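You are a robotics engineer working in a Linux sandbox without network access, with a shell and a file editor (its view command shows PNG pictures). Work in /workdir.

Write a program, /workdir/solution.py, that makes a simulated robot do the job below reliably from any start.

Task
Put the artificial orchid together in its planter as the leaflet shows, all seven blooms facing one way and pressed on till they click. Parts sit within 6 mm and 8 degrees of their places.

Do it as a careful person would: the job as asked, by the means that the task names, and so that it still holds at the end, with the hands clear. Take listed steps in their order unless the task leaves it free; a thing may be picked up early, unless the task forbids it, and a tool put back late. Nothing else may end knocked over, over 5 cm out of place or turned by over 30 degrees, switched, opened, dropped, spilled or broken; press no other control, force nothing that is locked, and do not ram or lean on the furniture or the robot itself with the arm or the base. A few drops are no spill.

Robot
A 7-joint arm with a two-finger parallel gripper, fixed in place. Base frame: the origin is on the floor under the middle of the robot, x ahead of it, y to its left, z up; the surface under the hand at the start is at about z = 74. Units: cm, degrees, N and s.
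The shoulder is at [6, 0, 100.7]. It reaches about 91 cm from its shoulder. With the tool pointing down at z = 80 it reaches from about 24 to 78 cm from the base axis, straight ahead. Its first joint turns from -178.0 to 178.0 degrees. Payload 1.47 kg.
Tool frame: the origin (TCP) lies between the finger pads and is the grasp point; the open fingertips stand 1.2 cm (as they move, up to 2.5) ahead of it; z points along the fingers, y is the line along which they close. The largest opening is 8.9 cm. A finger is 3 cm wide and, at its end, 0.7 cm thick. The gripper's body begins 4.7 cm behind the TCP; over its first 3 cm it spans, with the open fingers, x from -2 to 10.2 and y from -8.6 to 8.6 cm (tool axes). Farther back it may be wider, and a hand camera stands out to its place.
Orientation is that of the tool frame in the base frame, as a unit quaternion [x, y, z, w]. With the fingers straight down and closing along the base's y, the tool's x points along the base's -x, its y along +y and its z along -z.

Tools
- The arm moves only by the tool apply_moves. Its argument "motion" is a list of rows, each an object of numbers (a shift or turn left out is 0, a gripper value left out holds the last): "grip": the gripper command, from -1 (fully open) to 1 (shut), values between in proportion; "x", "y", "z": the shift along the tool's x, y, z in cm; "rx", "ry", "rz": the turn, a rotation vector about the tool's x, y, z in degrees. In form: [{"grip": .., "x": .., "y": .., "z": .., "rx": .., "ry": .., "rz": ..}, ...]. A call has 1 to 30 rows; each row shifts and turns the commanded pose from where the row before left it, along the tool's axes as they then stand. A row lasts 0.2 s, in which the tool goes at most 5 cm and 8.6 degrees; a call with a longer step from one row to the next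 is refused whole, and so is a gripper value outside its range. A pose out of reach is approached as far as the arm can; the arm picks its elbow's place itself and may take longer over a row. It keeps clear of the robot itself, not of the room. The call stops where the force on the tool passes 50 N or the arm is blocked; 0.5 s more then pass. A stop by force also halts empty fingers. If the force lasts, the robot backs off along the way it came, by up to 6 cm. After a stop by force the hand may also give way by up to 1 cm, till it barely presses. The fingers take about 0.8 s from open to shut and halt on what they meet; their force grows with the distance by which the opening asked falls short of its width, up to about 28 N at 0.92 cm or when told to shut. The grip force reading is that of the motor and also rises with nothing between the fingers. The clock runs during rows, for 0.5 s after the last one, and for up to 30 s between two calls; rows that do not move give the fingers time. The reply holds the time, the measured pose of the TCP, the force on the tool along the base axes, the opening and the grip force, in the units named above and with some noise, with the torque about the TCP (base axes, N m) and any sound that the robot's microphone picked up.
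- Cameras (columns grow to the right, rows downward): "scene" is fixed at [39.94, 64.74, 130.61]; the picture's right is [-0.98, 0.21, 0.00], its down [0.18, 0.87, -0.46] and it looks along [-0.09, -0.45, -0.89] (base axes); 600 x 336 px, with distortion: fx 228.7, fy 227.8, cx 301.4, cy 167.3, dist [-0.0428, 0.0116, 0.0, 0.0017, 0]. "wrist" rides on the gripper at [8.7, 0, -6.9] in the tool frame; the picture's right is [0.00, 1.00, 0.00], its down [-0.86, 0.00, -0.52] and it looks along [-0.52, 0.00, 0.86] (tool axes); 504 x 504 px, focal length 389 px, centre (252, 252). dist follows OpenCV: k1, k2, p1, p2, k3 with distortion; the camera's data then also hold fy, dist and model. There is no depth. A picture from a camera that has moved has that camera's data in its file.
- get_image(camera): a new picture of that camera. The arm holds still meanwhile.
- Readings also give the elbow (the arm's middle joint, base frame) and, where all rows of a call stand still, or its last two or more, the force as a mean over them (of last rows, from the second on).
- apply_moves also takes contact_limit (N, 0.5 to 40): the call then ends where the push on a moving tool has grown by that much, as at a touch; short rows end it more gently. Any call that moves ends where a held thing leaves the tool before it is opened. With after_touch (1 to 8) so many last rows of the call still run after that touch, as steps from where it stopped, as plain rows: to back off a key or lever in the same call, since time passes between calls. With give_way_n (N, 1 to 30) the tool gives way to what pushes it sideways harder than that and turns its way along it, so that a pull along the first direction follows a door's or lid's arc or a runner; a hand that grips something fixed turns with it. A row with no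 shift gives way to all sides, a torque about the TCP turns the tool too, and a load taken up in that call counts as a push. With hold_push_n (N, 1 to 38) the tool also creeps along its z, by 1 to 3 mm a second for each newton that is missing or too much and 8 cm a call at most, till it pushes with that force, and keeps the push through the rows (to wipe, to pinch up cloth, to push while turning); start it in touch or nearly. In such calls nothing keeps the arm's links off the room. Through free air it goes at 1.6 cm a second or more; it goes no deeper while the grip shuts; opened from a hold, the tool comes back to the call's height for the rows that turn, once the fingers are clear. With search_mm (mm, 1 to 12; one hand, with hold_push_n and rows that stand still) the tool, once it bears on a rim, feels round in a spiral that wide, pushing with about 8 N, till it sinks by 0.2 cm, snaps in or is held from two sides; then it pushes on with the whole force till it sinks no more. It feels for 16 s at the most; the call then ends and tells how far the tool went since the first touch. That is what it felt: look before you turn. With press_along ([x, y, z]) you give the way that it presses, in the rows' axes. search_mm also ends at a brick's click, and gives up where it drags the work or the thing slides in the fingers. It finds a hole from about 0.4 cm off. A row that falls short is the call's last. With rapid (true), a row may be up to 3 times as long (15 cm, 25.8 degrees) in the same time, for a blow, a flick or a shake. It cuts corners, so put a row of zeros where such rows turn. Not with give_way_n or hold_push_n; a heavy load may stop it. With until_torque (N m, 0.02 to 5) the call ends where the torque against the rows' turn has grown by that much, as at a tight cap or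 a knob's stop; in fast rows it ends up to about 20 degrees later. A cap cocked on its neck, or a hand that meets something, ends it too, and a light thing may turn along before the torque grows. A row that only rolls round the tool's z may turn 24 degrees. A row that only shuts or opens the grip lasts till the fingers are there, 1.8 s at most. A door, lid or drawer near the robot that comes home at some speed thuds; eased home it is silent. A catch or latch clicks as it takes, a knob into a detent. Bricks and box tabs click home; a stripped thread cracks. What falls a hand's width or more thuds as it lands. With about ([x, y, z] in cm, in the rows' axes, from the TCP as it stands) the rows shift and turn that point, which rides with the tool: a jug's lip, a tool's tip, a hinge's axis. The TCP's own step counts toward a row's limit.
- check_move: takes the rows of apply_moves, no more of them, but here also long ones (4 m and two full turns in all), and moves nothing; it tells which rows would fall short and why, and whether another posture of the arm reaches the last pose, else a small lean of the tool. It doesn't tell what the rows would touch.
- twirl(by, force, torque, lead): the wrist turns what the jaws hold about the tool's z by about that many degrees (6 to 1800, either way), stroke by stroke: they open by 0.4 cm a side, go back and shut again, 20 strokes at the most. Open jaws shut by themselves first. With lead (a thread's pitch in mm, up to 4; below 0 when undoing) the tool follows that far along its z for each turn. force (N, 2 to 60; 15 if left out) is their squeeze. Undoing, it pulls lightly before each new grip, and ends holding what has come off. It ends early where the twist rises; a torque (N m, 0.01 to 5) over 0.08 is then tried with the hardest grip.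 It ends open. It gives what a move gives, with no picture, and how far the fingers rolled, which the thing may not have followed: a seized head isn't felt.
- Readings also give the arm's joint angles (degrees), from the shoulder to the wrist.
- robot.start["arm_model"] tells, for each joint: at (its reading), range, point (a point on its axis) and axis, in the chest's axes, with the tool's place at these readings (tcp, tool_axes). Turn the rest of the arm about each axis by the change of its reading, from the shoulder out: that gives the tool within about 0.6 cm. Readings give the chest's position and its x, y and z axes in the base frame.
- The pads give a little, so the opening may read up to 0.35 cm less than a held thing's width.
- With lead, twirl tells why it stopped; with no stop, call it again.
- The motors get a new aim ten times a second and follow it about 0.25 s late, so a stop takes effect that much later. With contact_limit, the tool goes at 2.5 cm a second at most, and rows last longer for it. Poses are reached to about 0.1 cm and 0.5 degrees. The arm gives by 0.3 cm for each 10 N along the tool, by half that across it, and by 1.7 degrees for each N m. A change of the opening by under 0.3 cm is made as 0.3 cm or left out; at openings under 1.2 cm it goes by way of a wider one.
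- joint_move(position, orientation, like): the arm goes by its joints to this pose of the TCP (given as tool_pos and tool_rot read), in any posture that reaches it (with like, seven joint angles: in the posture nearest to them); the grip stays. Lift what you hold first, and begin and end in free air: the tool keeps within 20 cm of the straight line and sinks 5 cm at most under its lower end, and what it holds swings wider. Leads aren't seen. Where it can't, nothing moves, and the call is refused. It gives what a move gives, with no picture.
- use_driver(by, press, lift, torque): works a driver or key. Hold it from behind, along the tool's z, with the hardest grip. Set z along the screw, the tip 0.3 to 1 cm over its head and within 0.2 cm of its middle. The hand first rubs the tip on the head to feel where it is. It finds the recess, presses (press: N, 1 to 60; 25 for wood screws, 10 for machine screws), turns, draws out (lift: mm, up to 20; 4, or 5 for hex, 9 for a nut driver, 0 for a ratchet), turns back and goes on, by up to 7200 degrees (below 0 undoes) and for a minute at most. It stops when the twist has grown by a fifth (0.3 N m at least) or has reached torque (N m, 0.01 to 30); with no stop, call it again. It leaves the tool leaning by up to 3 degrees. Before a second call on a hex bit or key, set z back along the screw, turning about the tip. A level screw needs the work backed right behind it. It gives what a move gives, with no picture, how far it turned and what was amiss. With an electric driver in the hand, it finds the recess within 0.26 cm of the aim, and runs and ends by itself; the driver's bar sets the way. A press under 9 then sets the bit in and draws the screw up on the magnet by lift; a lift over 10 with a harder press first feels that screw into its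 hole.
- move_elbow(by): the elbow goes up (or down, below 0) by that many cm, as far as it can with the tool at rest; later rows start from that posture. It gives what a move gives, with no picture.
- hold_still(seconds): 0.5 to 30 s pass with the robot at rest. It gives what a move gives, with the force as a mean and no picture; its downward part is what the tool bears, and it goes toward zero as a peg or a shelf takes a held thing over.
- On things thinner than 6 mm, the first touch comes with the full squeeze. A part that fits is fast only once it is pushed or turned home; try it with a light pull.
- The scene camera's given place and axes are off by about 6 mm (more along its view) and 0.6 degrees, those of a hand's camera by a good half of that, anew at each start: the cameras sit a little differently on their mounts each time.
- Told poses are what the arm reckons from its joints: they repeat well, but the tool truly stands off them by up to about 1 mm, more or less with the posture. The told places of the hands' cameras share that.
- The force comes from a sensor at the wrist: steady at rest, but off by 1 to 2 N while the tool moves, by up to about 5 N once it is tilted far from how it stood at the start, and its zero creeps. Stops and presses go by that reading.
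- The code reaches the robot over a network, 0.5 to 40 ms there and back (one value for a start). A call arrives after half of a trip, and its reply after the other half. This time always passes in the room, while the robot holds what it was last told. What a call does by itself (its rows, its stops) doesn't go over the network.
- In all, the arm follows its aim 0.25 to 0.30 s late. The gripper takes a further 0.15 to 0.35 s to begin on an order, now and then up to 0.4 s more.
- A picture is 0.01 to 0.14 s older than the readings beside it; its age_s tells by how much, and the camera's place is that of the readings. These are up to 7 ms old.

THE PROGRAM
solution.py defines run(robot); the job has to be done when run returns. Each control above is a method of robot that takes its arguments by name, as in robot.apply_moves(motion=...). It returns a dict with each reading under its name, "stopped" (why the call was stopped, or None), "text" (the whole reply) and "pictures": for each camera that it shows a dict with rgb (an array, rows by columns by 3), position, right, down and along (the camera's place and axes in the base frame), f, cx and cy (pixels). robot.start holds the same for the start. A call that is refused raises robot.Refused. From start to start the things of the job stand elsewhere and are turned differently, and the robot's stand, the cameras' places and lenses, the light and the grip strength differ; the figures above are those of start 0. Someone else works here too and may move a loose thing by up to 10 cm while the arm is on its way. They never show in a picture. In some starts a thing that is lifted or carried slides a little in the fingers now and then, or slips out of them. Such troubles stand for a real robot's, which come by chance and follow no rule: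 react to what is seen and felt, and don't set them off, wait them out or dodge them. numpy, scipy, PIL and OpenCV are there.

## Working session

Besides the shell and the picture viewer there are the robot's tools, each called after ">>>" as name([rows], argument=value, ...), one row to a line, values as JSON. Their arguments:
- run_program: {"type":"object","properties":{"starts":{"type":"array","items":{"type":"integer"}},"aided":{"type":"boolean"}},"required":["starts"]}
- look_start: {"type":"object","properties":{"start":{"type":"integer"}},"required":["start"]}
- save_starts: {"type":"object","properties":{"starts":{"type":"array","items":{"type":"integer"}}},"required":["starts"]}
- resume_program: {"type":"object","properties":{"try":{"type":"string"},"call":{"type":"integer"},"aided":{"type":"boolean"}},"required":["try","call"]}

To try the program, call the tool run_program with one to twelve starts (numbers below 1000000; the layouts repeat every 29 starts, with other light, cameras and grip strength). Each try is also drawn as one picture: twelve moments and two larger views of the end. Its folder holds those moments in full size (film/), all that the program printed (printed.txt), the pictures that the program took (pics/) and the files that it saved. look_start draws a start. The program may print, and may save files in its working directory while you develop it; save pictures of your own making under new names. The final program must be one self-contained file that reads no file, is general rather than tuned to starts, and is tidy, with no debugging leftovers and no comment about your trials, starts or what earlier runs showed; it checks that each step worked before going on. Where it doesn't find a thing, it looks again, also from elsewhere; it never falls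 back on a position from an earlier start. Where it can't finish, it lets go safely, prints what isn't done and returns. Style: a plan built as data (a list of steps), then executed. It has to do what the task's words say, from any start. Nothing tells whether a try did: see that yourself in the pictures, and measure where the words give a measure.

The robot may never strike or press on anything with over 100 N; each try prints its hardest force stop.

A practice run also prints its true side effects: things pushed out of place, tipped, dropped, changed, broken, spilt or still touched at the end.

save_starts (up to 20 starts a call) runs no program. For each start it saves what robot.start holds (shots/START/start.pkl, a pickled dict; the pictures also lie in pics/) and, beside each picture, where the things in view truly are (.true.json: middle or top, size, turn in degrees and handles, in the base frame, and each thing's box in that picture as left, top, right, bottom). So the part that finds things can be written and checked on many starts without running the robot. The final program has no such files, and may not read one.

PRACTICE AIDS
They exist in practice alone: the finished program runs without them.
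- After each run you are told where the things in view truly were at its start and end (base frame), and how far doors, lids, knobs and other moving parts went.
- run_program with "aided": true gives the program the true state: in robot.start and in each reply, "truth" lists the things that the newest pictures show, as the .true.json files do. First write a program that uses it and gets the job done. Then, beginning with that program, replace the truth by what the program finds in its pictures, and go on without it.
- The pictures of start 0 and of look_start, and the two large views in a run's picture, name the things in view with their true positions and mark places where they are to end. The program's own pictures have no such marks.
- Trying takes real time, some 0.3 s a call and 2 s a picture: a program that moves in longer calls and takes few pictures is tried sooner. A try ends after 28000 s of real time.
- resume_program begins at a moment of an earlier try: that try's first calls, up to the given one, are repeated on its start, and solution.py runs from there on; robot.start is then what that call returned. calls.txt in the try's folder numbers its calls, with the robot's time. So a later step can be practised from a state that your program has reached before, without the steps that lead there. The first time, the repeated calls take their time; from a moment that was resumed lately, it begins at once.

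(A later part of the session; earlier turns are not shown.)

View /workdir/tmp/m2.png

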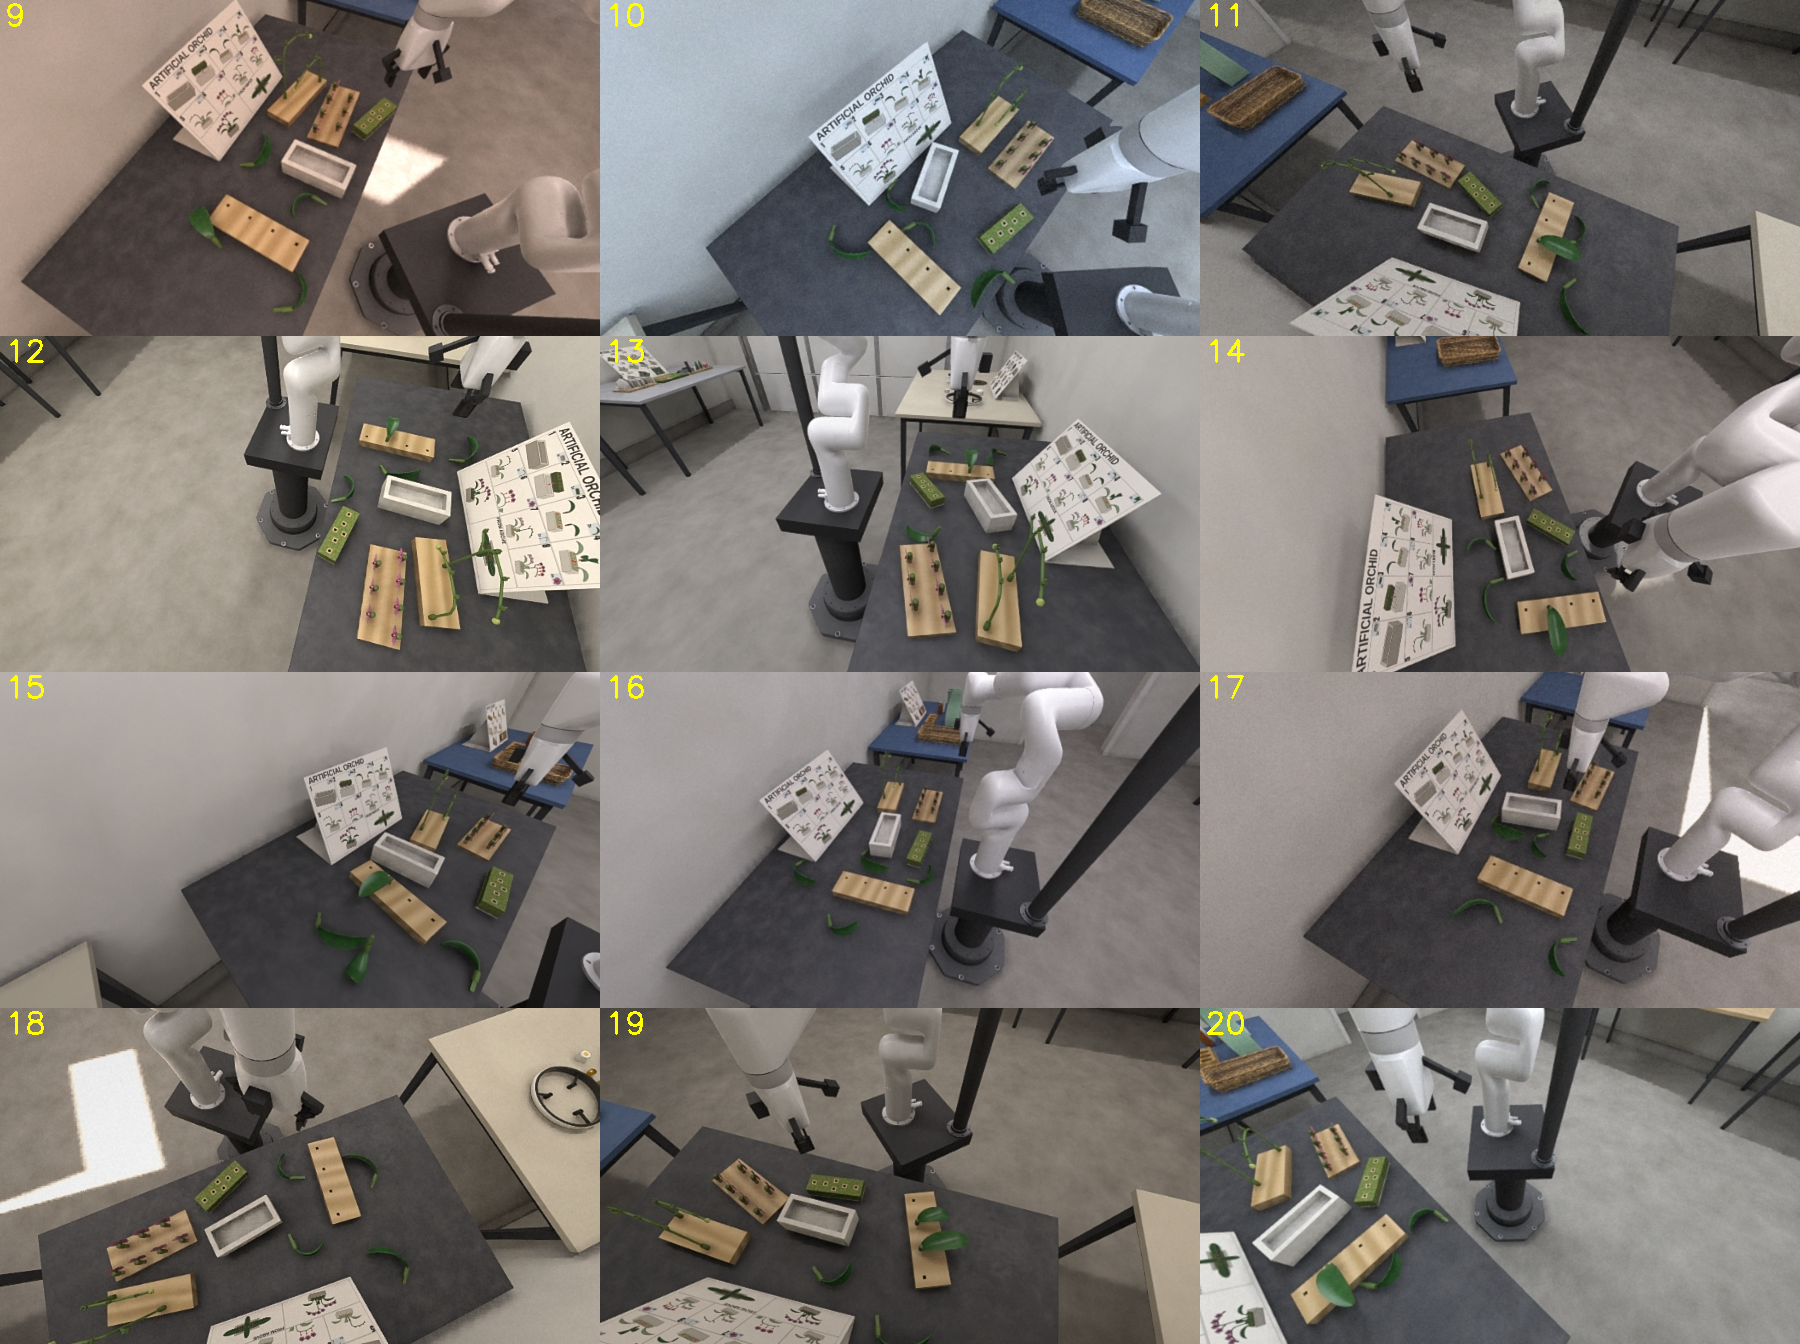

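View /workdir/tmp/m3.png

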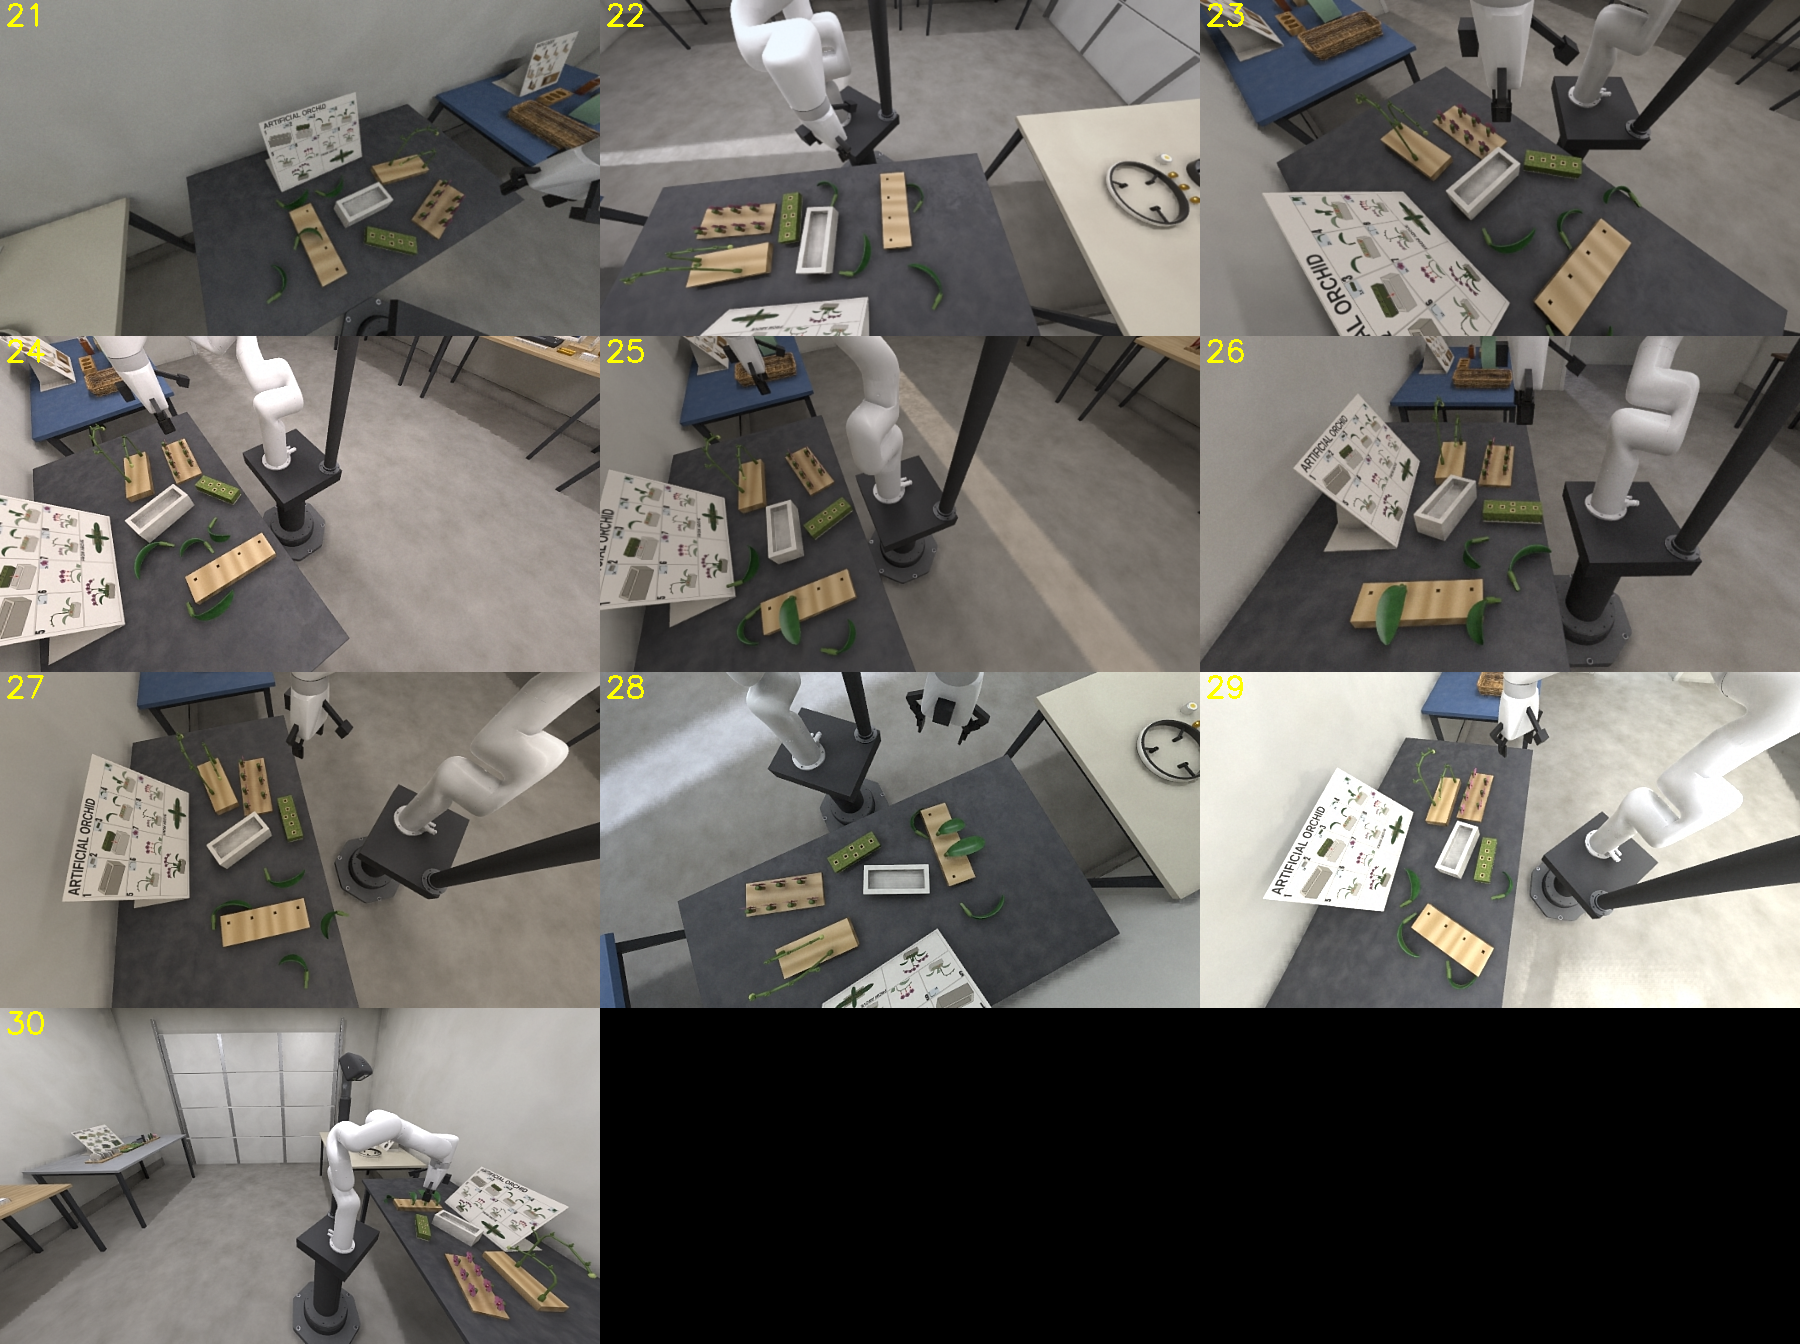

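```bash
cd /workdir && cat > tmp/tab.py <<'E'
import json,numpy as np
for s in range(31):
    T={}
    for c in ('scene','wrist'):
        for t in json.load(open(f'shots/{s}/pics/000_{c}.true.json'))['things']:
            T[(t['name'],tuple(t['centre']))]=t
    print('--',s, len(T))
    nb=0
    o=[]
    for k,t in T.items():
        if t['name']=='orchid bloom':
            nb+=1
            if nb>1: continue
        o.append(f"{t['name'].replace('flower ','').replace('orchid ','').replace('stone ','')}:{t['centre']} y{t['yaw']:.0f} t{t['tilt']}")
    print('; '.join(o))
E
python3 tmp/tab.py
```

```text
-- 0 16
planter:[36.8, 47.9, 77.5] y-55 t0; moss block:[27.6, 41.7, 76.0] y-45 t0; long leaf:[19.9, 76.7, 75.3] y-176 t75; long leaf:[37.0, 71.6, 75.3] y-9 t75; short leaf:[16.7, 42.8, 75.2] y-24 t78; short leaf:[1.7, 69.0, 75.2] y-111 t78; short spike:[61.4, 37.7, 82.7] y-45 t2; tall spike:[65.2, 41.9, 86.7] y-45 t2; bloom:[51.9, 37.8, 78.5] y-47 t4; bloom peg block:[56.3, 27.9, 75.9] y-47 t0
-- 1 16
planter:[46.6, 48.7, 77.5] y163 t0; moss block:[32.7, 38.4, 76.0] y-71 t0; long leaf:[30.5, 69.6, 78.7] y129 t2; long leaf:[24.8, 64.9, 78.7] y129 t2; short leaf:[20.3, 58.7, 78.8] y129 t2; short leaf:[10.2, 54.0, 75.2] y-78 t78; short spike:[69.7, 29.2, 82.7] y-48 t2; tall spike:[73.7, 33.2, 86.7] y-48 t2; bloom:[54.8, 28.7, 78.5] y-61 t4; bloom peg block:[56.7, 18.0, 75.9] y-61 t0
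-- 2 16
planter:[42.3, 46.6, 77.5] y-48 t0; moss block:[27.9, 41.3, 76.0] y-11 t0; long leaf:[54.8, 53.6, 75.3] y-46 t75; long leaf:[26.7, 72.3, 78.7] y136 t2; short leaf:[4.0, 58.3, 75.2] y51 t78; short leaf:[5.3, 50.7, 75.2] y6 t78; short spike:[68.7, 26.5, 82.7] y-61 t2; tall spike:[73.4, 29.4, 86.7] y-61 t2; bloom:[49.9, 27.1, 78.5] y-44 t4; bloom peg block:[54.9, 17.6, 75.9] y-44 t0
-- 3 16
planter:[46.4, 48.3, 77.5] y135 t0; moss block:[49.7, 28.2, 76.0] y-131 t0; long leaf:[37.1, 66.7, 76.9] y-159 t13; long leaf:[51.0, 57.9, 75.3] y-35 t75; short leaf:[16.7, 63.0, 75.2] y155 t78; short leaf:[28.7, 42.2, 75.2] y128 t78; short spike:[76.8, 23.5, 82.7] y-50 t2; tall spike:[80.9, 27.3, 86.7] y-50 t2; bloom:[58.8, 22.4, 78.5] y-35 t4; leaf block:[31.1, 58.7, 75.5] y-45 t0
-- 4 16
planter:[29.5, 45.7, 77.5] y-33 t0; moss block:[30.1, 22.2, 76.0] y-24 t0; long leaf:[5.8, 68.4, 75.3] y-91 t75; long leaf:[15.3, 77.5, 78.7] y138 t2; short leaf:[32.2, 59.3, 75.2] y64 t78; short leaf:[10.8, 45.6, 75.2] y46 t78; short spike:[55.8, 31.8, 82.7] y-49 t2; tall spike:[59.8, 35.6, 86.7] y-49 t2; bloom:[41.7, 34.4, 78.5] y-44 t4; bloom peg block:[46.6, 24.8, 75.9] y-44 t0
-- 5 16
planter:[59.4, 0.8, 77.5] y84 t0; moss block:[39.1, -5.7, 76.0] y45 t0; long leaf:[59.6, 23.6, 78.7] y90 t2; long leaf:[80.1, 18.0, 78.6] y2 t167; short leaf:[46.6, 22.8, 76.9] y-55 t19; short leaf:[45.1, 6.6, 78.1] y-112 t142; short spike:[59.7, -36.2, 82.7] y-86 t2; tall spike:[65.2, -35.5, 86.7] y-86 t2; bloom:[51.2, -27.6, 78.5] y-94 t4; leaf block:[48.5, 19.5, 75.5] y-90 t0
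-- 6 16
planter:[47.6, 7.5, 77.5] y62 t0; moss block:[32.8, 9.2, 76.0] y-97 t0; long leaf:[67.8, 32.7, 75.3] y-12 t75; long leaf:[47.7, 34.2, 78.7] y81 t2; short leaf:[28.3, 43.3, 75.2] y104 t78; short leaf:[31.3, 19.9, 75.2] y-152 t78; short spike:[50.1, -19.2, 82.7] y-101 t2; tall spike:[55.7, -19.9, 86.7] y-101 t2; bloom:[38.8, -11.5, 78.5] y-90 t4; bloom peg block:[35.3, -21.7, 75.9] y-90 t0
-- 7 16
planter:[42.7, 40.6, 77.5] y-44 t0; moss block:[44.3, 9.3, 76.0] y-53 t0; long leaf:[26.4, 75.3, 75.3] y-147 t75; long leaf:[25.2, 55.7, 78.7] y118 t2; short leaf:[4.6, 41.3, 74.9] y148 t74; short leaf:[45.7, 69.9, 78.2] y-10 t156; short spike:[66.0, 18.9, 82.7] y-43 t2; tall spike:[69.6, 23.2, 86.7] y-43 t2; bloom:[52.9, 22.9, 78.5] y-46 t4; leaf block:[23.8, 50.3, 75.5] y-62 t0
-- 8 15
planter:[51.6, 46.3, 77.5] y142 t0; moss block:[24.7, 37.3, 76.0] y-37 t0; long leaf:[43.1, 61.2, 75.3] y-144 t75; long leaf:[35.0, 55.6, 75.3] y71 t75; short leaf:[25.7, 47.9, 75.2] y-127 t78; short leaf:[12.0, 59.6, 75.2] y-37 t78; short spike:[68.5, 22.6, 82.7] y-47 t2; tall spike:[72.4, 26.6, 86.7] y-47 t2; bloom:[48.6, 25.8, 78.5] y-41 t4
-- 9 16
planter:[38.9, 33.2, 77.5] y45 t0; moss block:[51.6, 7.7, 76.0] y116 t0; long leaf:[33.0, 68.4, 75.4] y20 t26; long leaf:[53.2, 49.2, 75.3] y-23 t75; short leaf:[9.7, 51.6, 75.2] y-14 t78; short leaf:[28.8, 40.0, 75.2] y130 t78; short spike:[68.3, 26.1, 82.7] y-54 t2; tall spike:[72.7, 29.7, 86.7] y-54 t2; bloom:[53.3, 28.6, 78.5] y-41 t4; bloom peg block:[58.8, 19.3, 75.9] y-41 t0
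-- 10 16
planter:[46.2, 53.9, 77.5] y157 t0; moss block:[29.6, 34.0, 76.0] y-56 t0; long leaf:[27.4, 80.5, 75.3] y-100 t75; long leaf:[12.6, 40.5, 74.9] y138 t69; short leaf:[41.3, 65.4, 75.2] y-128 t78; short leaf:[28.4, 59.7, 75.2] y-154 t78; short spike:[65.5, 28.9, 82.7] y-45 t2; tall spike:[69.2, 33.0, 86.7] y-45 t2; bloom:[50.1, 32.0, 78.5] y-45 t4; bloom peg block:[54.9, 22.3, 75.9] y-45 t0
-- 11 16
planter:[48.5, 43.8, 77.5] y-37 t0; moss block:[37.4, 34.6, 76.0] y114 t0; long leaf:[20.7, 77.0, 75.3] y102 t75; long leaf:[20.3, 60.6, 78.7] y135 t2; short leaf:[16.1, 41.3, 75.2] y-172 t78; short leaf:[12.4, 56.7, 75.2] y-107 t78; short spike:[69.2, 17.9, 82.7] y-31 t2; tall spike:[71.8, 22.8, 86.7] y-31 t2; bloom:[47.7, 25.1, 78.5] y-46 t4; bloom peg block:[52.2, 15.4, 75.9] y-46 t0
-- 12 16
planter:[47.3, -19.3, 77.5] y176 t0; moss block:[26.3, -36.1, 76.0] y-105 t0; long leaf:[43.4, -6.7, 75.3] y27 t75; long leaf:[65.2, 8.8, 75.3] y86 t75; short leaf:[37.1, 8.1, 78.8] y87 t2; short leaf:[24.2, -19.4, 75.2] y113 t78; short spike:[52.3, -45.2, 82.7] y-82 t2; tall spike:[57.8, -44.1, 86.7] y-82 t2; bloom:[45.1, -39.3, 78.5] y-90 t4; leaf block:[40.7, 5.8, 75.5] y-93 t0
-- 13 16
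planter:[57.7, 3.1, 77.5] y-70 t0; moss block:[36.1, 9.5, 76.0] y124 t0; long leaf:[65.7, 39.6, 75.3] y-97 t75; long leaf:[52.2, 28.6, 78.7] y90 t2; short leaf:[37.0, -13.1, 78.2] y176 t155; short leaf:[38.5, 40.0, 75.2] y-120 t78; short spike:[54.6, -31.4, 82.7] y-95 t2; tall spike:[60.2, -31.6, 86.7] y-95 t2; bloom:[40.3, -18.5, 78.5] y-76 t4; leaf block:[48.5, 24.5, 75.5] y-90 t0
-- 14 16
planter:[43.9, 50.9, 77.5] y-45 t0; moss block:[36.1, 36.8, 76.0] y180 t0; long leaf:[39.6, 68.6, 75.3] y137 t75; long leaf:[20.6, 66.1, 78.7] y128 t2; short leaf:[53.6, 57.6, 75.2] y81 t78; short leaf:[22.3, 44.7, 75.2] y146 t78; short spike:[64.4, 32.5, 82.7] y-45 t2; tall spike:[68.1, 36.6, 86.7] y-45 t2; bloom:[49.0, 27.9, 78.5] y-30 t4; leaf block:[20.2, 60.6, 75.5] y-52 t0
-- 15 16
planter:[57.9, 4.4, 77.5] y9 t0; moss block:[33.3, -5.2, 76.0] y97 t0; long leaf:[56.4, 37.8, 75.3] y-141 t75; long leaf:[56.9, 22.8, 78.7] y82 t2; short leaf:[32.2, 23.6, 75.2] y9 t78; short leaf:[47.7, 41.1, 78.2] y103 t157; short spike:[58.0, -21.7, 82.7] y-78 t2; tall spike:[63.4, -20.2, 86.7] y-78 t2; bloom:[47.7, -22.2, 78.5] y-91 t4; spike block:[60.3, -19.2, 75.5] y-78 t0
-- 16 16
planter:[48.1, -2.6, 77.5] y-85 t0; moss block:[32.8, 0.0, 76.0] y-94 t0; long leaf:[48.1, 10.5, 75.3] y171 t75; long leaf:[70.9, 23.1, 75.3] y164 t75; short leaf:[49.3, 37.2, 75.2] y-144 t78; short leaf:[29.5, 11.9, 75.2] y-94 t78; short spike:[52.8, -34.1, 82.7] y-84 t2; tall spike:[58.3, -33.2, 86.7] y-84 t2; bloom:[38.9, -21.3, 78.5] y-89 t4; bloom peg block:[35.6, -31.5, 75.9] y-89 t0
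-- 17 16
planter:[57.2, 2.1, 77.5] y14 t0; moss block:[38.5, 3.8, 76.0] y96 t0; long leaf:[62.4, 10.2, 75.3] y-176 t75; long leaf:[57.0, 44.2, 75.3] y49 t75; short leaf:[31.0, 43.3, 75.2] y123 t78; short leaf:[48.2, 12.5, 75.2] y137 t78; short spike:[58.6, -27.1, 82.7] y-83 t2; tall spike:[64.1, -26.2, 86.7] y-83 t2; bloom:[44.4, -14.8, 78.5] y-94 t4; leaf block:[48.5, 29.5, 75.5] y-90 t0
-- 18 16
planter:[43.2, 33.8, 77.5] y-38 t0; moss block:[34.8, 21.6, 76.0] y159 t0; long leaf:[38.0, 76.8, 75.3] y-82 t75; long leaf:[13.3, 59.7, 75.3] y-89 t75; short leaf:[40.4, 52.4, 75.2] y138 t78; short leaf:[20.5, 39.0, 75.2] y-152 t78; short spike:[70.8, 14.3, 82.7] y-56 t2; tall spike:[75.3, 17.7, 86.7] y-56 t2; bloom:[53.9, 18.5, 78.5] y-41 t4; leaf block:[19.6, 53.1, 75.5] y-52 t0
-- 19 16
planter:[46.9, 28.8, 77.5] y-43 t0; moss block:[38.8, 20.3, 76.0] y-36 t0; long leaf:[39.0, 64.4, 75.3] y159 t75; long leaf:[19.9, 51.9, 78.7] y158 t2; short leaf:[19.0, 44.3, 78.8] y158 t2; short leaf:[48.6, 42.7, 75.2] y-167 t78; short spike:[77.7, 13.8, 82.7] y-45 t2; tall spike:[81.4, 17.9, 86.7] y-45 t2; bloom:[62.3, 17.7, 78.5] y-64 t4; bloom peg block:[63.7, 7.0, 75.9] y-64 t0
-- 20 15
planter:[59.6, 41.4, 77.5] y-120 t0; moss block:[46.0, 26.4, 76.0] y94 t0; long leaf:[42.5, 57.2, 78.7] y140 t2; short leaf:[36.0, 53.3, 75.2] y-100 t78; short leaf:[26.1, 41.0, 75.2] y56 t78; short spike:[81.1, 19.8, 82.7] y-61 t2; tall spike:[85.9, 22.7, 86.7] y-61 t2; bloom:[63.2, 20.7, 78.5] y-51 t4; leaf block:[43.2, 51.8, 75.5] y-40 t0
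-- 21 16
planter:[43.1, 38.7, 77.5] y-44 t0; moss block:[33.1, 26.8, 76.0] y-83 t0; long leaf:[38.0, 65.6, 75.3] y-23 t75; long leaf:[48.7, 52.7, 75.3] y-13 t75; short leaf:[7.1, 60.6, 75.2] y53 t78; short leaf:[22.9, 53.9, 76.8] y-84 t56; short spike:[66.0, 22.4, 82.7] y-53 t2; tall spike:[70.3, 26.0, 86.7] y-53 t2; bloom:[46.5, 16.2, 78.5] y-25 t4; bloom peg block:[54.3, 8.6, 75.9] y-25 t0
-- 22 16
planter:[47.7, 36.6, 77.5] y-140 t0; moss block:[49.0, 22.3, 76.0] y-132 t0; long leaf:[37.0, 70.6, 75.3] y-85 t75; long leaf:[43.5, 48.4, 75.3] y-147 t75; short leaf:[35.2, 24.8, 75.2] y-68 t78; short leaf:[16.2, 51.1, 75.2] y-91 t78; short spike:[70.7, 15.8, 82.7] y-41 t2; tall spike:[74.1, 20.2, 86.7] y-41 t2; bloom:[58.0, 16.9, 78.5] y-47 t4; leaf block:[23.7, 48.9, 75.5] y-47 t0
-- 23 16
planter:[44.0, 39.4, 77.5] y-134 t0; moss block:[23.6, 32.8, 76.0] y-11 t0; long leaf:[22.3, 75.0, 75.3] y-156 t75; long leaf:[37.1, 53.3, 75.3] y-155 t75; short leaf:[4.6, 44.6, 75.2] y31 t78; short leaf:[20.0, 51.9, 75.2] y-150 t78; short spike:[67.1, 23.4, 82.7] y-36 t2; tall spike:[70.2, 28.1, 86.7] y-36 t2; bloom:[45.3, 27.9, 78.5] y-41 t4; bloom peg block:[50.7, 18.6, 75.9] y-41 t0
-- 24 16
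planter:[55.5, 1.1, 77.5] y18 t0; moss block:[34.3, 2.3, 76.0] y-60 t0; long leaf:[63.8, 16.2, 75.3] y48 t75; long leaf:[53.2, 38.8, 75.3] y-176 t75; short leaf:[51.1, 21.4, 75.2] y9 t78; short leaf:[40.7, 18.2, 75.2] y130 t78; short spike:[55.7, -26.7, 82.7] y-99 t2; tall spike:[61.2, -27.3, 86.7] y-99 t2; bloom:[44.9, -14.4, 78.5] y-93 t4; bloom peg block:[40.8, -24.4, 75.9] y-93 t0
-- 25 16
planter:[46.6, 3.9, 77.5] y-93 t0; moss block:[31.1, 4.0, 76.0] y-158 t0; long leaf:[62.1, 10.1, 76.5] y-95 t90; long leaf:[47.2, 33.6, 78.7] y90 t2; short leaf:[37.8, 42.0, 75.2] y-120 t78; short leaf:[59.8, 30.4, 75.2] y117 t78; short spike:[54.4, -26.0, 82.7] y-92 t2; tall spike:[59.9, -25.9, 86.7] y-92 t2; bloom:[34.7, -12.9, 78.5] y-75 t4; bloom peg block:[34.0, -23.7, 75.9] y-75 t0
-- 26 15
planter:[54.3, 3.3, 77.5] y67 t0; moss block:[35.3, 4.5, 76.0] y177 t0; long leaf:[31.3, 23.3, 75.3] y-156 t75; long leaf:[60.1, 37.4, 78.7] y92 t2; short leaf:[44.3, 18.8, 75.2] y115 t78; short leaf:[41.9, 37.0, 75.2] y91 t48; short spike:[53.7, -25.4, 82.7] y-89 t2; tall spike:[59.3, -24.9, 86.7] y-89 t2; bloom:[44.0, -12.9, 78.5] y-95 t4
-- 27 16
planter:[54.0, 41.3, 77.5] y72 t0; moss block:[44.5, 24.4, 76.0] y138 t0; long leaf:[41.4, 63.0, 75.3] y-145 t75; long leaf:[34.7, 42.1, 75.3] y-126 t75; short leaf:[11.6, 47.4, 73.9] y107 t60; short leaf:[15.8, 65.7, 75.2] y29 t78; short spike:[77.8, 24.2, 82.7] y-30 t2; tall spike:[80.3, 29.2, 86.7] y-30 t2; bloom:[60.6, 29.2, 78.5] y-46 t4; bloom peg block:[65.2, 19.4, 75.9] y-46 t0
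-- 28 16
planter:[38.5, 47.9, 77.5] y111 t0; moss block:[34.8, 31.6, 76.0] y142 t0; long leaf:[36.0, 76.8, 75.3] y146 t75; long leaf:[21.8, 65.0, 78.7] y129 t2; short leaf:[17.3, 58.8, 78.8] y129 t2; short leaf:[17.0, 49.7, 75.2] y171 t78; short spike:[65.9, 28.5, 82.7] y-46 t2; tall spike:[69.7, 32.6, 86.7] y-46 t2; bloom:[54.0, 25.1, 78.5] y-61 t4; leaf block:[21.5, 59.5, 75.5] y-51 t0
-- 29 16
planter:[36.8, 47.9, 77.5] y-55 t0; moss block:[27.6, 41.7, 76.0] y-45 t0; long leaf:[19.9, 76.7, 75.3] y-176 t75; long leaf:[37.0, 71.6, 75.3] y-9 t75; short leaf:[16.7, 42.8, 75.2] y-24 t78; short leaf:[1.7, 69.0, 75.2] y-111 t78; short spike:[61.4, 37.7, 82.7] y-45 t2; tall spike:[65.1, 41.9, 86.7] y-45 t2; bloom:[51.9, 37.8, 78.5] y-47 t4; bloom peg block:[56.2, 27.9, 75.9] y-47 t0
-- 30 16
planter:[46.6, 48.7, 77.5] y163 t0; moss block:[32.7, 38.4, 76.0] y-71 t0; long leaf:[30.5, 69.6, 78.7] y129 t2; long leaf:[24.8, 64.9, 78.7] y129 t2; short leaf:[20.3, 58.7, 78.8] y129 t2; short leaf:[10.2, 54.0, 75.2] y-78 t78; short spike:[69.7, 29.2, 82.7] y-48 t2; tall spike:[73.7, 33.2, 86.7] y-48 t2; bloom:[54.8, 28.7, 78.5] y-61 t4; bloom peg block:[56.7, 18.0, 75.9] y-61 t0
```

```bash
cd /workdir && mkdir -p src && cat > src/base.py <<'E'
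import math
import numpy as np
import cv2
from scipy.spatial.transform import Rotation as Rot

def unit(v):
    v = np.asarray(v, float)
    return v / np.linalg.norm(v)
def rot(axis, deg):
    return Rot.from_rotvec(unit(axis) * math.radians(deg)).as_matrix()
def pose(R, p):
    T = np.eye(4); T[:3, :3] = R; T[:3, 3] = p
    return T
def inv(T):
    return pose(T[:3, :3].T, -T[:3, :3].T @ T[:3, 3])
DOWN = np.diag([-1., 1, -1])
CAM = pose(np.array([[0, 1, 0], [-0.8563, 0, -0.5164], [-0.5164, 0, 0.8563]]).T, [8.6, 0, -6.95])
def tool_of(r):
    return pose(Rot.from_quat(r['tool_rot']).as_matrix(), r['tool_pos'])
def look_pose(eye, target, up_hint=None):
    a = unit(np.subtract(target, eye))
    if up_hint is None: up_hint = [0,0,1]
    r = unit(np.cross(a, up_hint)); d = np.cross(a, r)
    return pose(np.array([r, d, a]).T, eye) @ inv(CAM)
class Arm:
    def __init__(s, robot):
        s.robot = robot; s.r = robot.start; s.cmd = tool_of(s.r); s.grip = -1
    def rows(s, T, cm=4.5, deg=8, start=None):
        A = s.cmd if start is None else start
        rv = Rot.from_matrix(A[:3, :3].T @ T[:3, :3]).as_rotvec()
        d = T[:3, 3] - A[:3, 3]
        n = max(1, math.ceil(np.linalg.norm(d) / cm), math.ceil(math.degrees(np.linalg.norm(rv)) / deg))
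        out = []; P = A
        for i in range(1, n + 1):
            Q = pose(A[:3, :3] @ Rot.from_rotvec(rv * i / n).as_matrix(), A[:3, 3] + d * i / n)
            D = inv(P) @ Q; w = np.degrees(Rot.from_matrix(D[:3, :3]).as_rotvec())
            out.append(dict(x=D[0, 3], y=D[1, 3], z=D[2, 3], rx=w[0], ry=w[1], rz=w[2], grip=s.grip)); P = Q
        return [{k: float(v) for k, v in r.items()} for r in out]
    def go(s, T, cm=4.5, deg=8, **kw):
        s.cmd = tool_of(s.r)
        rows = s.rows(T, cm, deg)
        for i in range(0, len(rows), 30):
            s.r = s.robot.apply_moves(motion=rows[i:i + 30], **kw)
            if s.r['stopped']: print('STOP', s.r['stopped']); break
        return s.r
    def joint(s, T, like=None):
        kw = {} if like is None else dict(like=[float(x) for x in like])
        s.r = s.robot.joint_move(position=[float(x) for x in T[:3, 3]], orientation=[float(x) for x in Rot.from_matrix(T[:3, :3]).as_quat()], **kw)
        return s.r
E
cat > src/ex1.py <<'E'
def run(robot):
    a = Arm(robot)
    print(robot.start.keys())
    print(robot.start.get('truth'))
    for eye, tgt in [((45,0,118),(78,0,88)), ((55,8,112),(80,8,92)), ((55,-8,112),(80,-8,92)), ((55,8,103),(76,8,82)), ((55,-8,103),(76,-8,82))]:
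        T = look_pose(eye, tgt)
        r = a.go(T)
        print(r['text'], list(r.keys()), list(r.get('pictures',{}).keys()))
        r = robot.get_image(camera='wrist')
        print(r['text'], r.keys())
E
cat src/base.py src/ex1.py > solution.py
```

```text
(no output)
```

>>> run_program(starts=[16], aided=true)

```text
start 16: the program ran to its end; ended at 14 s after 10 calls; force stops 0; side effects: none; picture: runs/004_start16/film.png
truly, at the start (base frame, cm): stone planter middle [48.1, -2.6, 77.5], turned -85.0 degrees; moss block middle [32.8, 0.0, 76.0], turned -94.0 degrees; long leaf middle [48.1, 10.5, 75.3], turned 171.0 degrees; long leaf middle [70.9, 23.1, 75.3], turned 164.0 degrees; short leaf middle [49.3, 37.2, 75.2], turned -144.0 degrees; short leaf middle [29.5, 11.9, 75.2], turned -94.0 degrees; short flower spike middle [52.8, -34.1, 82.7], turned -84.0 degrees; tall flower spike middle [58.3, -33.2, 86.7], turned -84.0 degrees; orchid bloom middle [38.9, -21.3, 78.5], turned -89.0 degrees; orchid bloom middle [39.0, -28.1, 78.5], turned -89.0 degrees; orchid bloom middle [39.2, -34.9, 78.5], turned -89.0 degrees; orchid bloom middle [39.3, -41.7, 78.5], turned -89.0 degrees; orchid bloom middle [32.2, -24.8, 78.5], turned -89.0 degrees; orchid bloom middle [32.3, -31.6, 78.5], turned -89.0 degrees; orchid bloom middle [32.5, -38.4, 78.5], turned -89.0 degrees; bloom peg block middle [35.6, -31.5, 75.9], turned -89.0 degrees
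truly, at the end (base frame, cm): stone planter middle [48.1, -2.6, 77.5], turned -85.0 degrees; moss block middle [32.8, 0.0, 76.0], turned -94.0 degrees; long leaf middle [48.1, 10.5, 75.3], turned 171.0 degrees; long leaf middle [70.9, 23.1, 75.3], turned 164.0 degrees; short leaf middle [49.3, 37.2, 75.2], turned -144.0 degrees; short leaf middle [29.5, 11.9, 75.2], turned -94.0 degrees; short flower spike middle [52.8, -34.1, 82.7], turned -84.0 degrees; tall flower spike middle [58.3, -33.2, 86.7], turned -84.0 degrees; leaflet middle [79.2, -4.3, 87.3], turned -94.0 degrees; spike block middle [55.4, -31.9, 75.5], turned -84.0 degrees; bloom peg block middle [35.6, -31.5, 75.9], turned -89.0 degrees; leaf block middle [43.5, 24.5, 75.5], turned -90.0 degrees
', 'time_s', 'tool_pos', 'tool_rot', 'force', 'wrist_torque', 'gripper_width', 'grasp_force', 'joint angles', 'elbow', "joints allow a turn about the tool's z of", 'chest position', 'chest axes', 'truth', 'pictures'] []
taken dict_keys(['stopped', 'text', 'taken', 'truth', 'pictures'])
time_s: 10.1
tool_pos: [60.79, -7.97, 102.55]
tool_rot: [0.754, -0.001, 0.657, 0.001]
force: [-0.1, 0.1, -0.2]
wrist_torque: [-0.01, -0.05, 0.0]
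gripper_width: 8.87
grasp_force: 0.0
joint angles: [72.4, -50.1, -82.0, 137.6, -174.6, 29.3, 125.6]
elbow: [4.3, -22.61, 120.01]
joints allow a turn about the tool's z of: [120.0, -300.0]
chest position: [-0.02, -0.0, 100.69]
chest axes: [[1.0, 0.0, 0.0], [0.0, 1.0, 0.0], [0.0, 0.0, 1.0]] ['stopped', 'text', 'time_s', 'tool_pos', 'tool_rot', 'force', 'wrist_torque', 'gripper_width', 'grasp_force', 'joint angles', 'elbow', "joints allow a turn about the tool's z of", 'chest position', 'chest axes', 'truth', 'pictures'] []
taken dict_keys(['stopped', 'text', 'taken', 'truth', 'pictures'])
time_s: 11.7
tool_pos: [59.66, 7.96, 92.97]
tool_rot: [0.787, -0.001, 0.617, -0.003]
force: [-0.1, -0.3, 0.2]
wrist_torque: [0.0, 0.02, 0.08]
gripper_width: 8.87
grasp_force: 0.1
joint angles: [101.8, -42.0, -92.7, 146.5, -161.4, 55.1, 129.3]
elbow: [15.2, -18.3, 122.28]
joints allow a turn about the tool's z of: [100.0, -340.0]
chest position: [-0.02, -0.0, 100.69]
chest axes: [[1.0, 0.0, 0.0], [0.0, 1.0, 0.0], [0.0, 0.0, 1.0]] ['stopped', 'text', 'time_s', 'tool_pos', 'tool_rot', 'force', 'wrist_torque', 'gripper_width', 'grasp_force', 'joint angles', 'elbow', "joints allow a turn about the tool's z of", 'chest position', 'chest axes', 'truth', 'pictures'] []
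taken dict_keys(['stopped', 'text', 'taken', 'truth', 'pictures'])
time_s: 13.8
tool_pos: [59.68, -7.95, 93.03]
tool_rot: [0.786, 0.002, 0.618, 0.001]
force: [-0.1, 0.0, 0.0]
wrist_torque: [-0.01, -0.01, 0.01]
gripper_width: 8.87
grasp_force: 0.0
joint angles: [77.6, -65.2, -95.0, 140.6, -175.5, 33.8, 109.0]
elbow: [5.3, -27.29, 112.61]
joints allow a turn about the tool's z of: [120.0, -280.0]
chest position: [-0.02, -0.0, 100.69]
chest axes: [[1.0, 0.0, 0.0], [0.0, 1.0, 0.0], [0.0, 0.0, 1.0]] ['stopped', 'text', 'time_s', 'tool_pos', 'tool_rot', 'force', 'wrist_torque', 'gripper_width', 'grasp_force', 'joint angles', 'elbow', "joints allow a turn about the tool's z of", 'chest position', 'chest axes', 'truth', 'pictures'] []
taken dict_keys(['stopped', 'text', 'taken', 'truth', 'pictures'])
```

```bash
cd /workdir && ls runs/004_start16 runs/004_start16/pics; head -c 5000 runs/004_start16/printed.txt; cat runs/004_start16/calls.txt; cd runs/004_start16/pics; python3 -c "
import cv2,glob,numpy as np
f=sorted(glob.glob('*wrist.png'));print(f)
ims=[cv2.imread(x) for x in f]
cv2.imwrite('/workdir/tmp/a.png',cv2.resize(ims[-5],None,fx=3,fy=3,interpolation=cv2.INTER_CUBIC))
cv2.imwrite('/workdir/tmp/b.png',cv2.resize(np.vstack([np.hstack(ims[-4:-2]),np.hstack(ims[-2:])]),None,fx=1.8,fy=1.8,interpolation=cv2.INTER_CUBIC))
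"
```

```text
runs/004_start16:
calls.txt
film
film.png
pics
printed.txt
solution.py

runs/004_start16/pics:
000_scene.json
000_scene.png
000_wrist.json
000_wrist.png
003_wrist.json
003_wrist.png
005_wrist.json
005_wrist.png
007_wrist.json
007_wrist.png
010_wrist.json
010_wrist.png
012_wrist.json
012_wrist.png
dict_keys(['stopped', 'text', 'time_s', 'tool_pos', 'tool_rot', 'force', 'wrist_torque', 'gripper_width', 'grasp_force', 'joint angles', 'elbow', 'chest position', 'chest axes', 'truth', 'pictures', 'arm_model'])
[{'name': 'stone planter', 'centre': [48.1, -2.6, 77.5], 'size': [20.0, 8.8, 7.0], 'yaw': -85.0, 'tilt': 0, 'foot_top_z': [74.0, 81.0]}, {'name': 'moss block', 'centre': [32.8, 0.0, 76.0], 'size': [17.0, 5.6, 4.0], 'yaw': -94.0, 'tilt': 0, 'foot_top_z': [74.0, 78.0]}, {'name': 'long leaf', 'centre': [48.1, 10.5, 75.3], 'size': [13.3, 5.0, 8.7], 'yaw': 171.0, 'tilt': 75, 'foot_top_z': [71.6, 79.0]}, {'name': 'long leaf', 'centre': [70.9, 23.1, 75.3], 'size': [13.3, 5.0, 8.7], 'yaw': 164.0, 'tilt': 75, 'foot_top_z': [71.6, 79.0]}, {'name': 'short leaf', 'centre': [49.3, 37.2, 75.2], 'size': [9.3, 4.2, 8.6], 'yaw': -144.0, 'tilt': 78, 'foot_top_z': [72.3, 78.2]}, {'name': 'short leaf', 'centre': [29.5, 11.9, 75.2], 'size': [9.3, 4.2, 8.6], 'yaw': -94.0, 'tilt': 78, 'foot_top_z': [72.3, 78.2]}, {'name': 'short flower spike', 'centre': [52.8, -34.1, 82.7], 'size': [17.1, 1.4, 16.8], 'yaw': -84.0, 'tilt': 2, 'foot_top_z': [74.0, 91.4]}, {'name': 'tall flower spike', 'centre': [58.3, -33.2, 86.7], 'size': [19.2, 1.4, 24.6], 'yaw': -84.0, 'tilt': 2, 'foot_top_z': [74.1, 99.4]}, {'name': 'orchid bloom', 'centre': [38.9, -21.3, 78.5], 'size': [4.8, 1.8, 4.4], 'yaw': -89.0, 'tilt': 4, 'foot_top_z': [76.2, 80.7]}, {'name': 'orchid bloom', 'centre': [39.0, -28.1, 78.5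], 'size': [4.8, 1.8, 4.4], 'yaw': -89.0, 'tilt': 4, 'foot_top_z': [76.2, 80.7]}, {'name': 'orchid bloom', 'centre': [39.2, -34.9, 78.5], 'size': [4.8, 1.8, 4.4], 'yaw': -89.0, 'tilt': 4, 'foot_top_z': [76.2, 80.7]}, {'name': 'orchid bloom', 'centre': [39.3, -41.7, 78.5], 'size': [4.8, 1.8, 4.4], 'yaw': -89.0, 'tilt': 4, 'foot_top_z': [76.2, 80.7]}, {'name': 'orchid bloom', 'centre': [32.2, -24.8, 78.5], 'size': [4.8, 1.8, 4.4], 'yaw': -89.0, 'tilt': 4, 'foot_top_z': [76.2, 80.7]}, {'name': 'orchid bloom', 'centre': [32.3, -31.6, 78.5], 'size': [4.8, 1.8, 4.4], 'yaw': -89.0, 'tilt': 4, 'foot_top_z': [76.2, 80.7]}, {'name': 'orchid bloom', 'centre': [32.5, -38.4, 78.5], 'size': [4.8, 1.8, 4.4], 'yaw': -89.0, 'tilt': 4, 'foot_top_z': [76.2, 80.7]}, {'name': 'bloom peg block', 'centre': [35.6, -31.5, 75.9], 'size': [26.0, 10.8, 3.9], 'yaw': -89.0, 'tilt': 0, 'foot_top_z': [74.0, 77.9]}]
time_s: 6.5
tool_pos: [50.21, -0.02, 108.11]
tool_rot: [0.772, -0.001, 0.636, 0.0]
force: [-0.8, -0.2, -0.3]
wrist_torque: [-0.01, -0.07, 0.06]
gripper_width: 8.87
grasp_force: 0.1
joint angles: [33.5, -44.6, -36.9, 153.7, -151.3, 19.9, 129.0]
elbow: [-6.91, -12.31, 124.49]
joints allow a turn about the tool's z of: [120.0, -340.0]
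chest position: [-0.02, -0.0, 100.69]
chest axes: [[1.0, 0.0, 0.0], [0.0, 1.0, -0.0001], [0.0, 0.0001, 1.0]] ['stopped', 'text', 'time_s', 'tool_pos', 'tool_rot', 'force', 'wrist_torque', 'gripper_width', 'grasp_force', 'joint angles', 'elbow', "joints allow a turn about the tool's z of", 'chest position', 'chest axes', 'truth', 'pictures'] []
taken dict_keys(['stopped', 'text', 'taken', 'truth', 'pictures'])
time_s: 7.9
tool_pos: [60.69, 8.03, 102.7]
tool_rot: [0.752, 0.002, 0.659, 0.001]
force: [-0.1, -0.6, -0.3]
wrist_torque: [0.01, -0.05, 0.11]
gripper_width: 8.87
grasp_force: 0.0
joint angles: [59.4, -12.0, -47.8, 140.8, -158.8, 38.8, 155.5]
elbow: [8.01, -4.3, 130.09]
joints allow a turn about the tool's z of: [110.0, -340.0]
chest position: [-0.02, -0.0, 100.69]
chest axes: [[1.0, 0.0, 0.0], [0.0, 1.0, 0.0], [0.0, 0.0, 1.0]] ['stopped', 'text', 'time_s', 'tool_pos', 'tool_rot', 'force', 'wrist_torque', 'gripper_width', 'grasp_force', 'joint angles', 'elbow', "joints allow a turn about the tool's z of", 'chest position', 'chest axes', 'truth', 'pictures'] []
taken dict_keys(['stopped', 'text', 'taken', 'truth', 'pictures'])
time_s: 10.1
tool_pos: [60.79, -7.97, 102.55]
tool_rot: [0.754, -0.001, 0.657, 0.001]
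force: [-0.1, 0.1, -0.2]
wrist_torque: [-0.01, -0.05, 0.0]
gripper_width: 8.87
grasp_force: 0.0
joint angles: [72.4, -50.1, -82.0, 137.6, -174.6, 29.3, 125.6]
elbow: [4.3, -22.61, 120.01]
joints allow a turn about the tool's z of: [120.0, -300.0]
chest position: [-0.02, -0.0, 100.69]
chest axes: [[1.0, 0.0, 0.0], [0.0, 1.0, 0.0], [0.0, 0.0, 1.0]] ['stopped', 'text', 'time_s', 'tool_pos', 'tool_rot', 'force', 'wrist_torque', 'gripper_width', 'grasp_force', 'joint angles', 'elbow', "joints allow a turn about the tool's z of", 'chest position', 'chest axes', 'truth', 'pictures'] []
taken dict_keys(['stopped', 'text', 'taken', 'truth', 'pictures'])
time_s: 11.7
tool_pos: [59.66, 7.96, 92.97]
tool_rot: [0.787, -0.001, 0.617, -0.003]
force: [-0.1, -0.3, 0.2]
wrist_torque: [0.0, 0.02, 0.08]
gripper_width: 8.87
grasp_force: 0.1
joint angles: [101.8, -42.0, -92.7, 146.5, -161.4, 55.1, 129.3]
elbow: [15.2, -18.3, 122.28]
joints allow a turn about the tool's z of: [100.0, -340.0]
chest position: [-0.02, -0.0, 100.69]
chest axes: [[1.0, 0.0, 01 6.5 s apply_moves
2 6.5 s get_image
3 7.9 s apply_moves
4 7.9 s get_image
5 10.1 s apply_moves
6 10.1 s get_image
7 11.7 s apply_moves
8 11.7 s get_image
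9 13.8 s apply_moves
10 13.8 s get_image
['000_wrist.png', '003_wrist.png', '005_wrist.png', '007_wrist.png', '010_wrist.png', '012_wrist.png']
```

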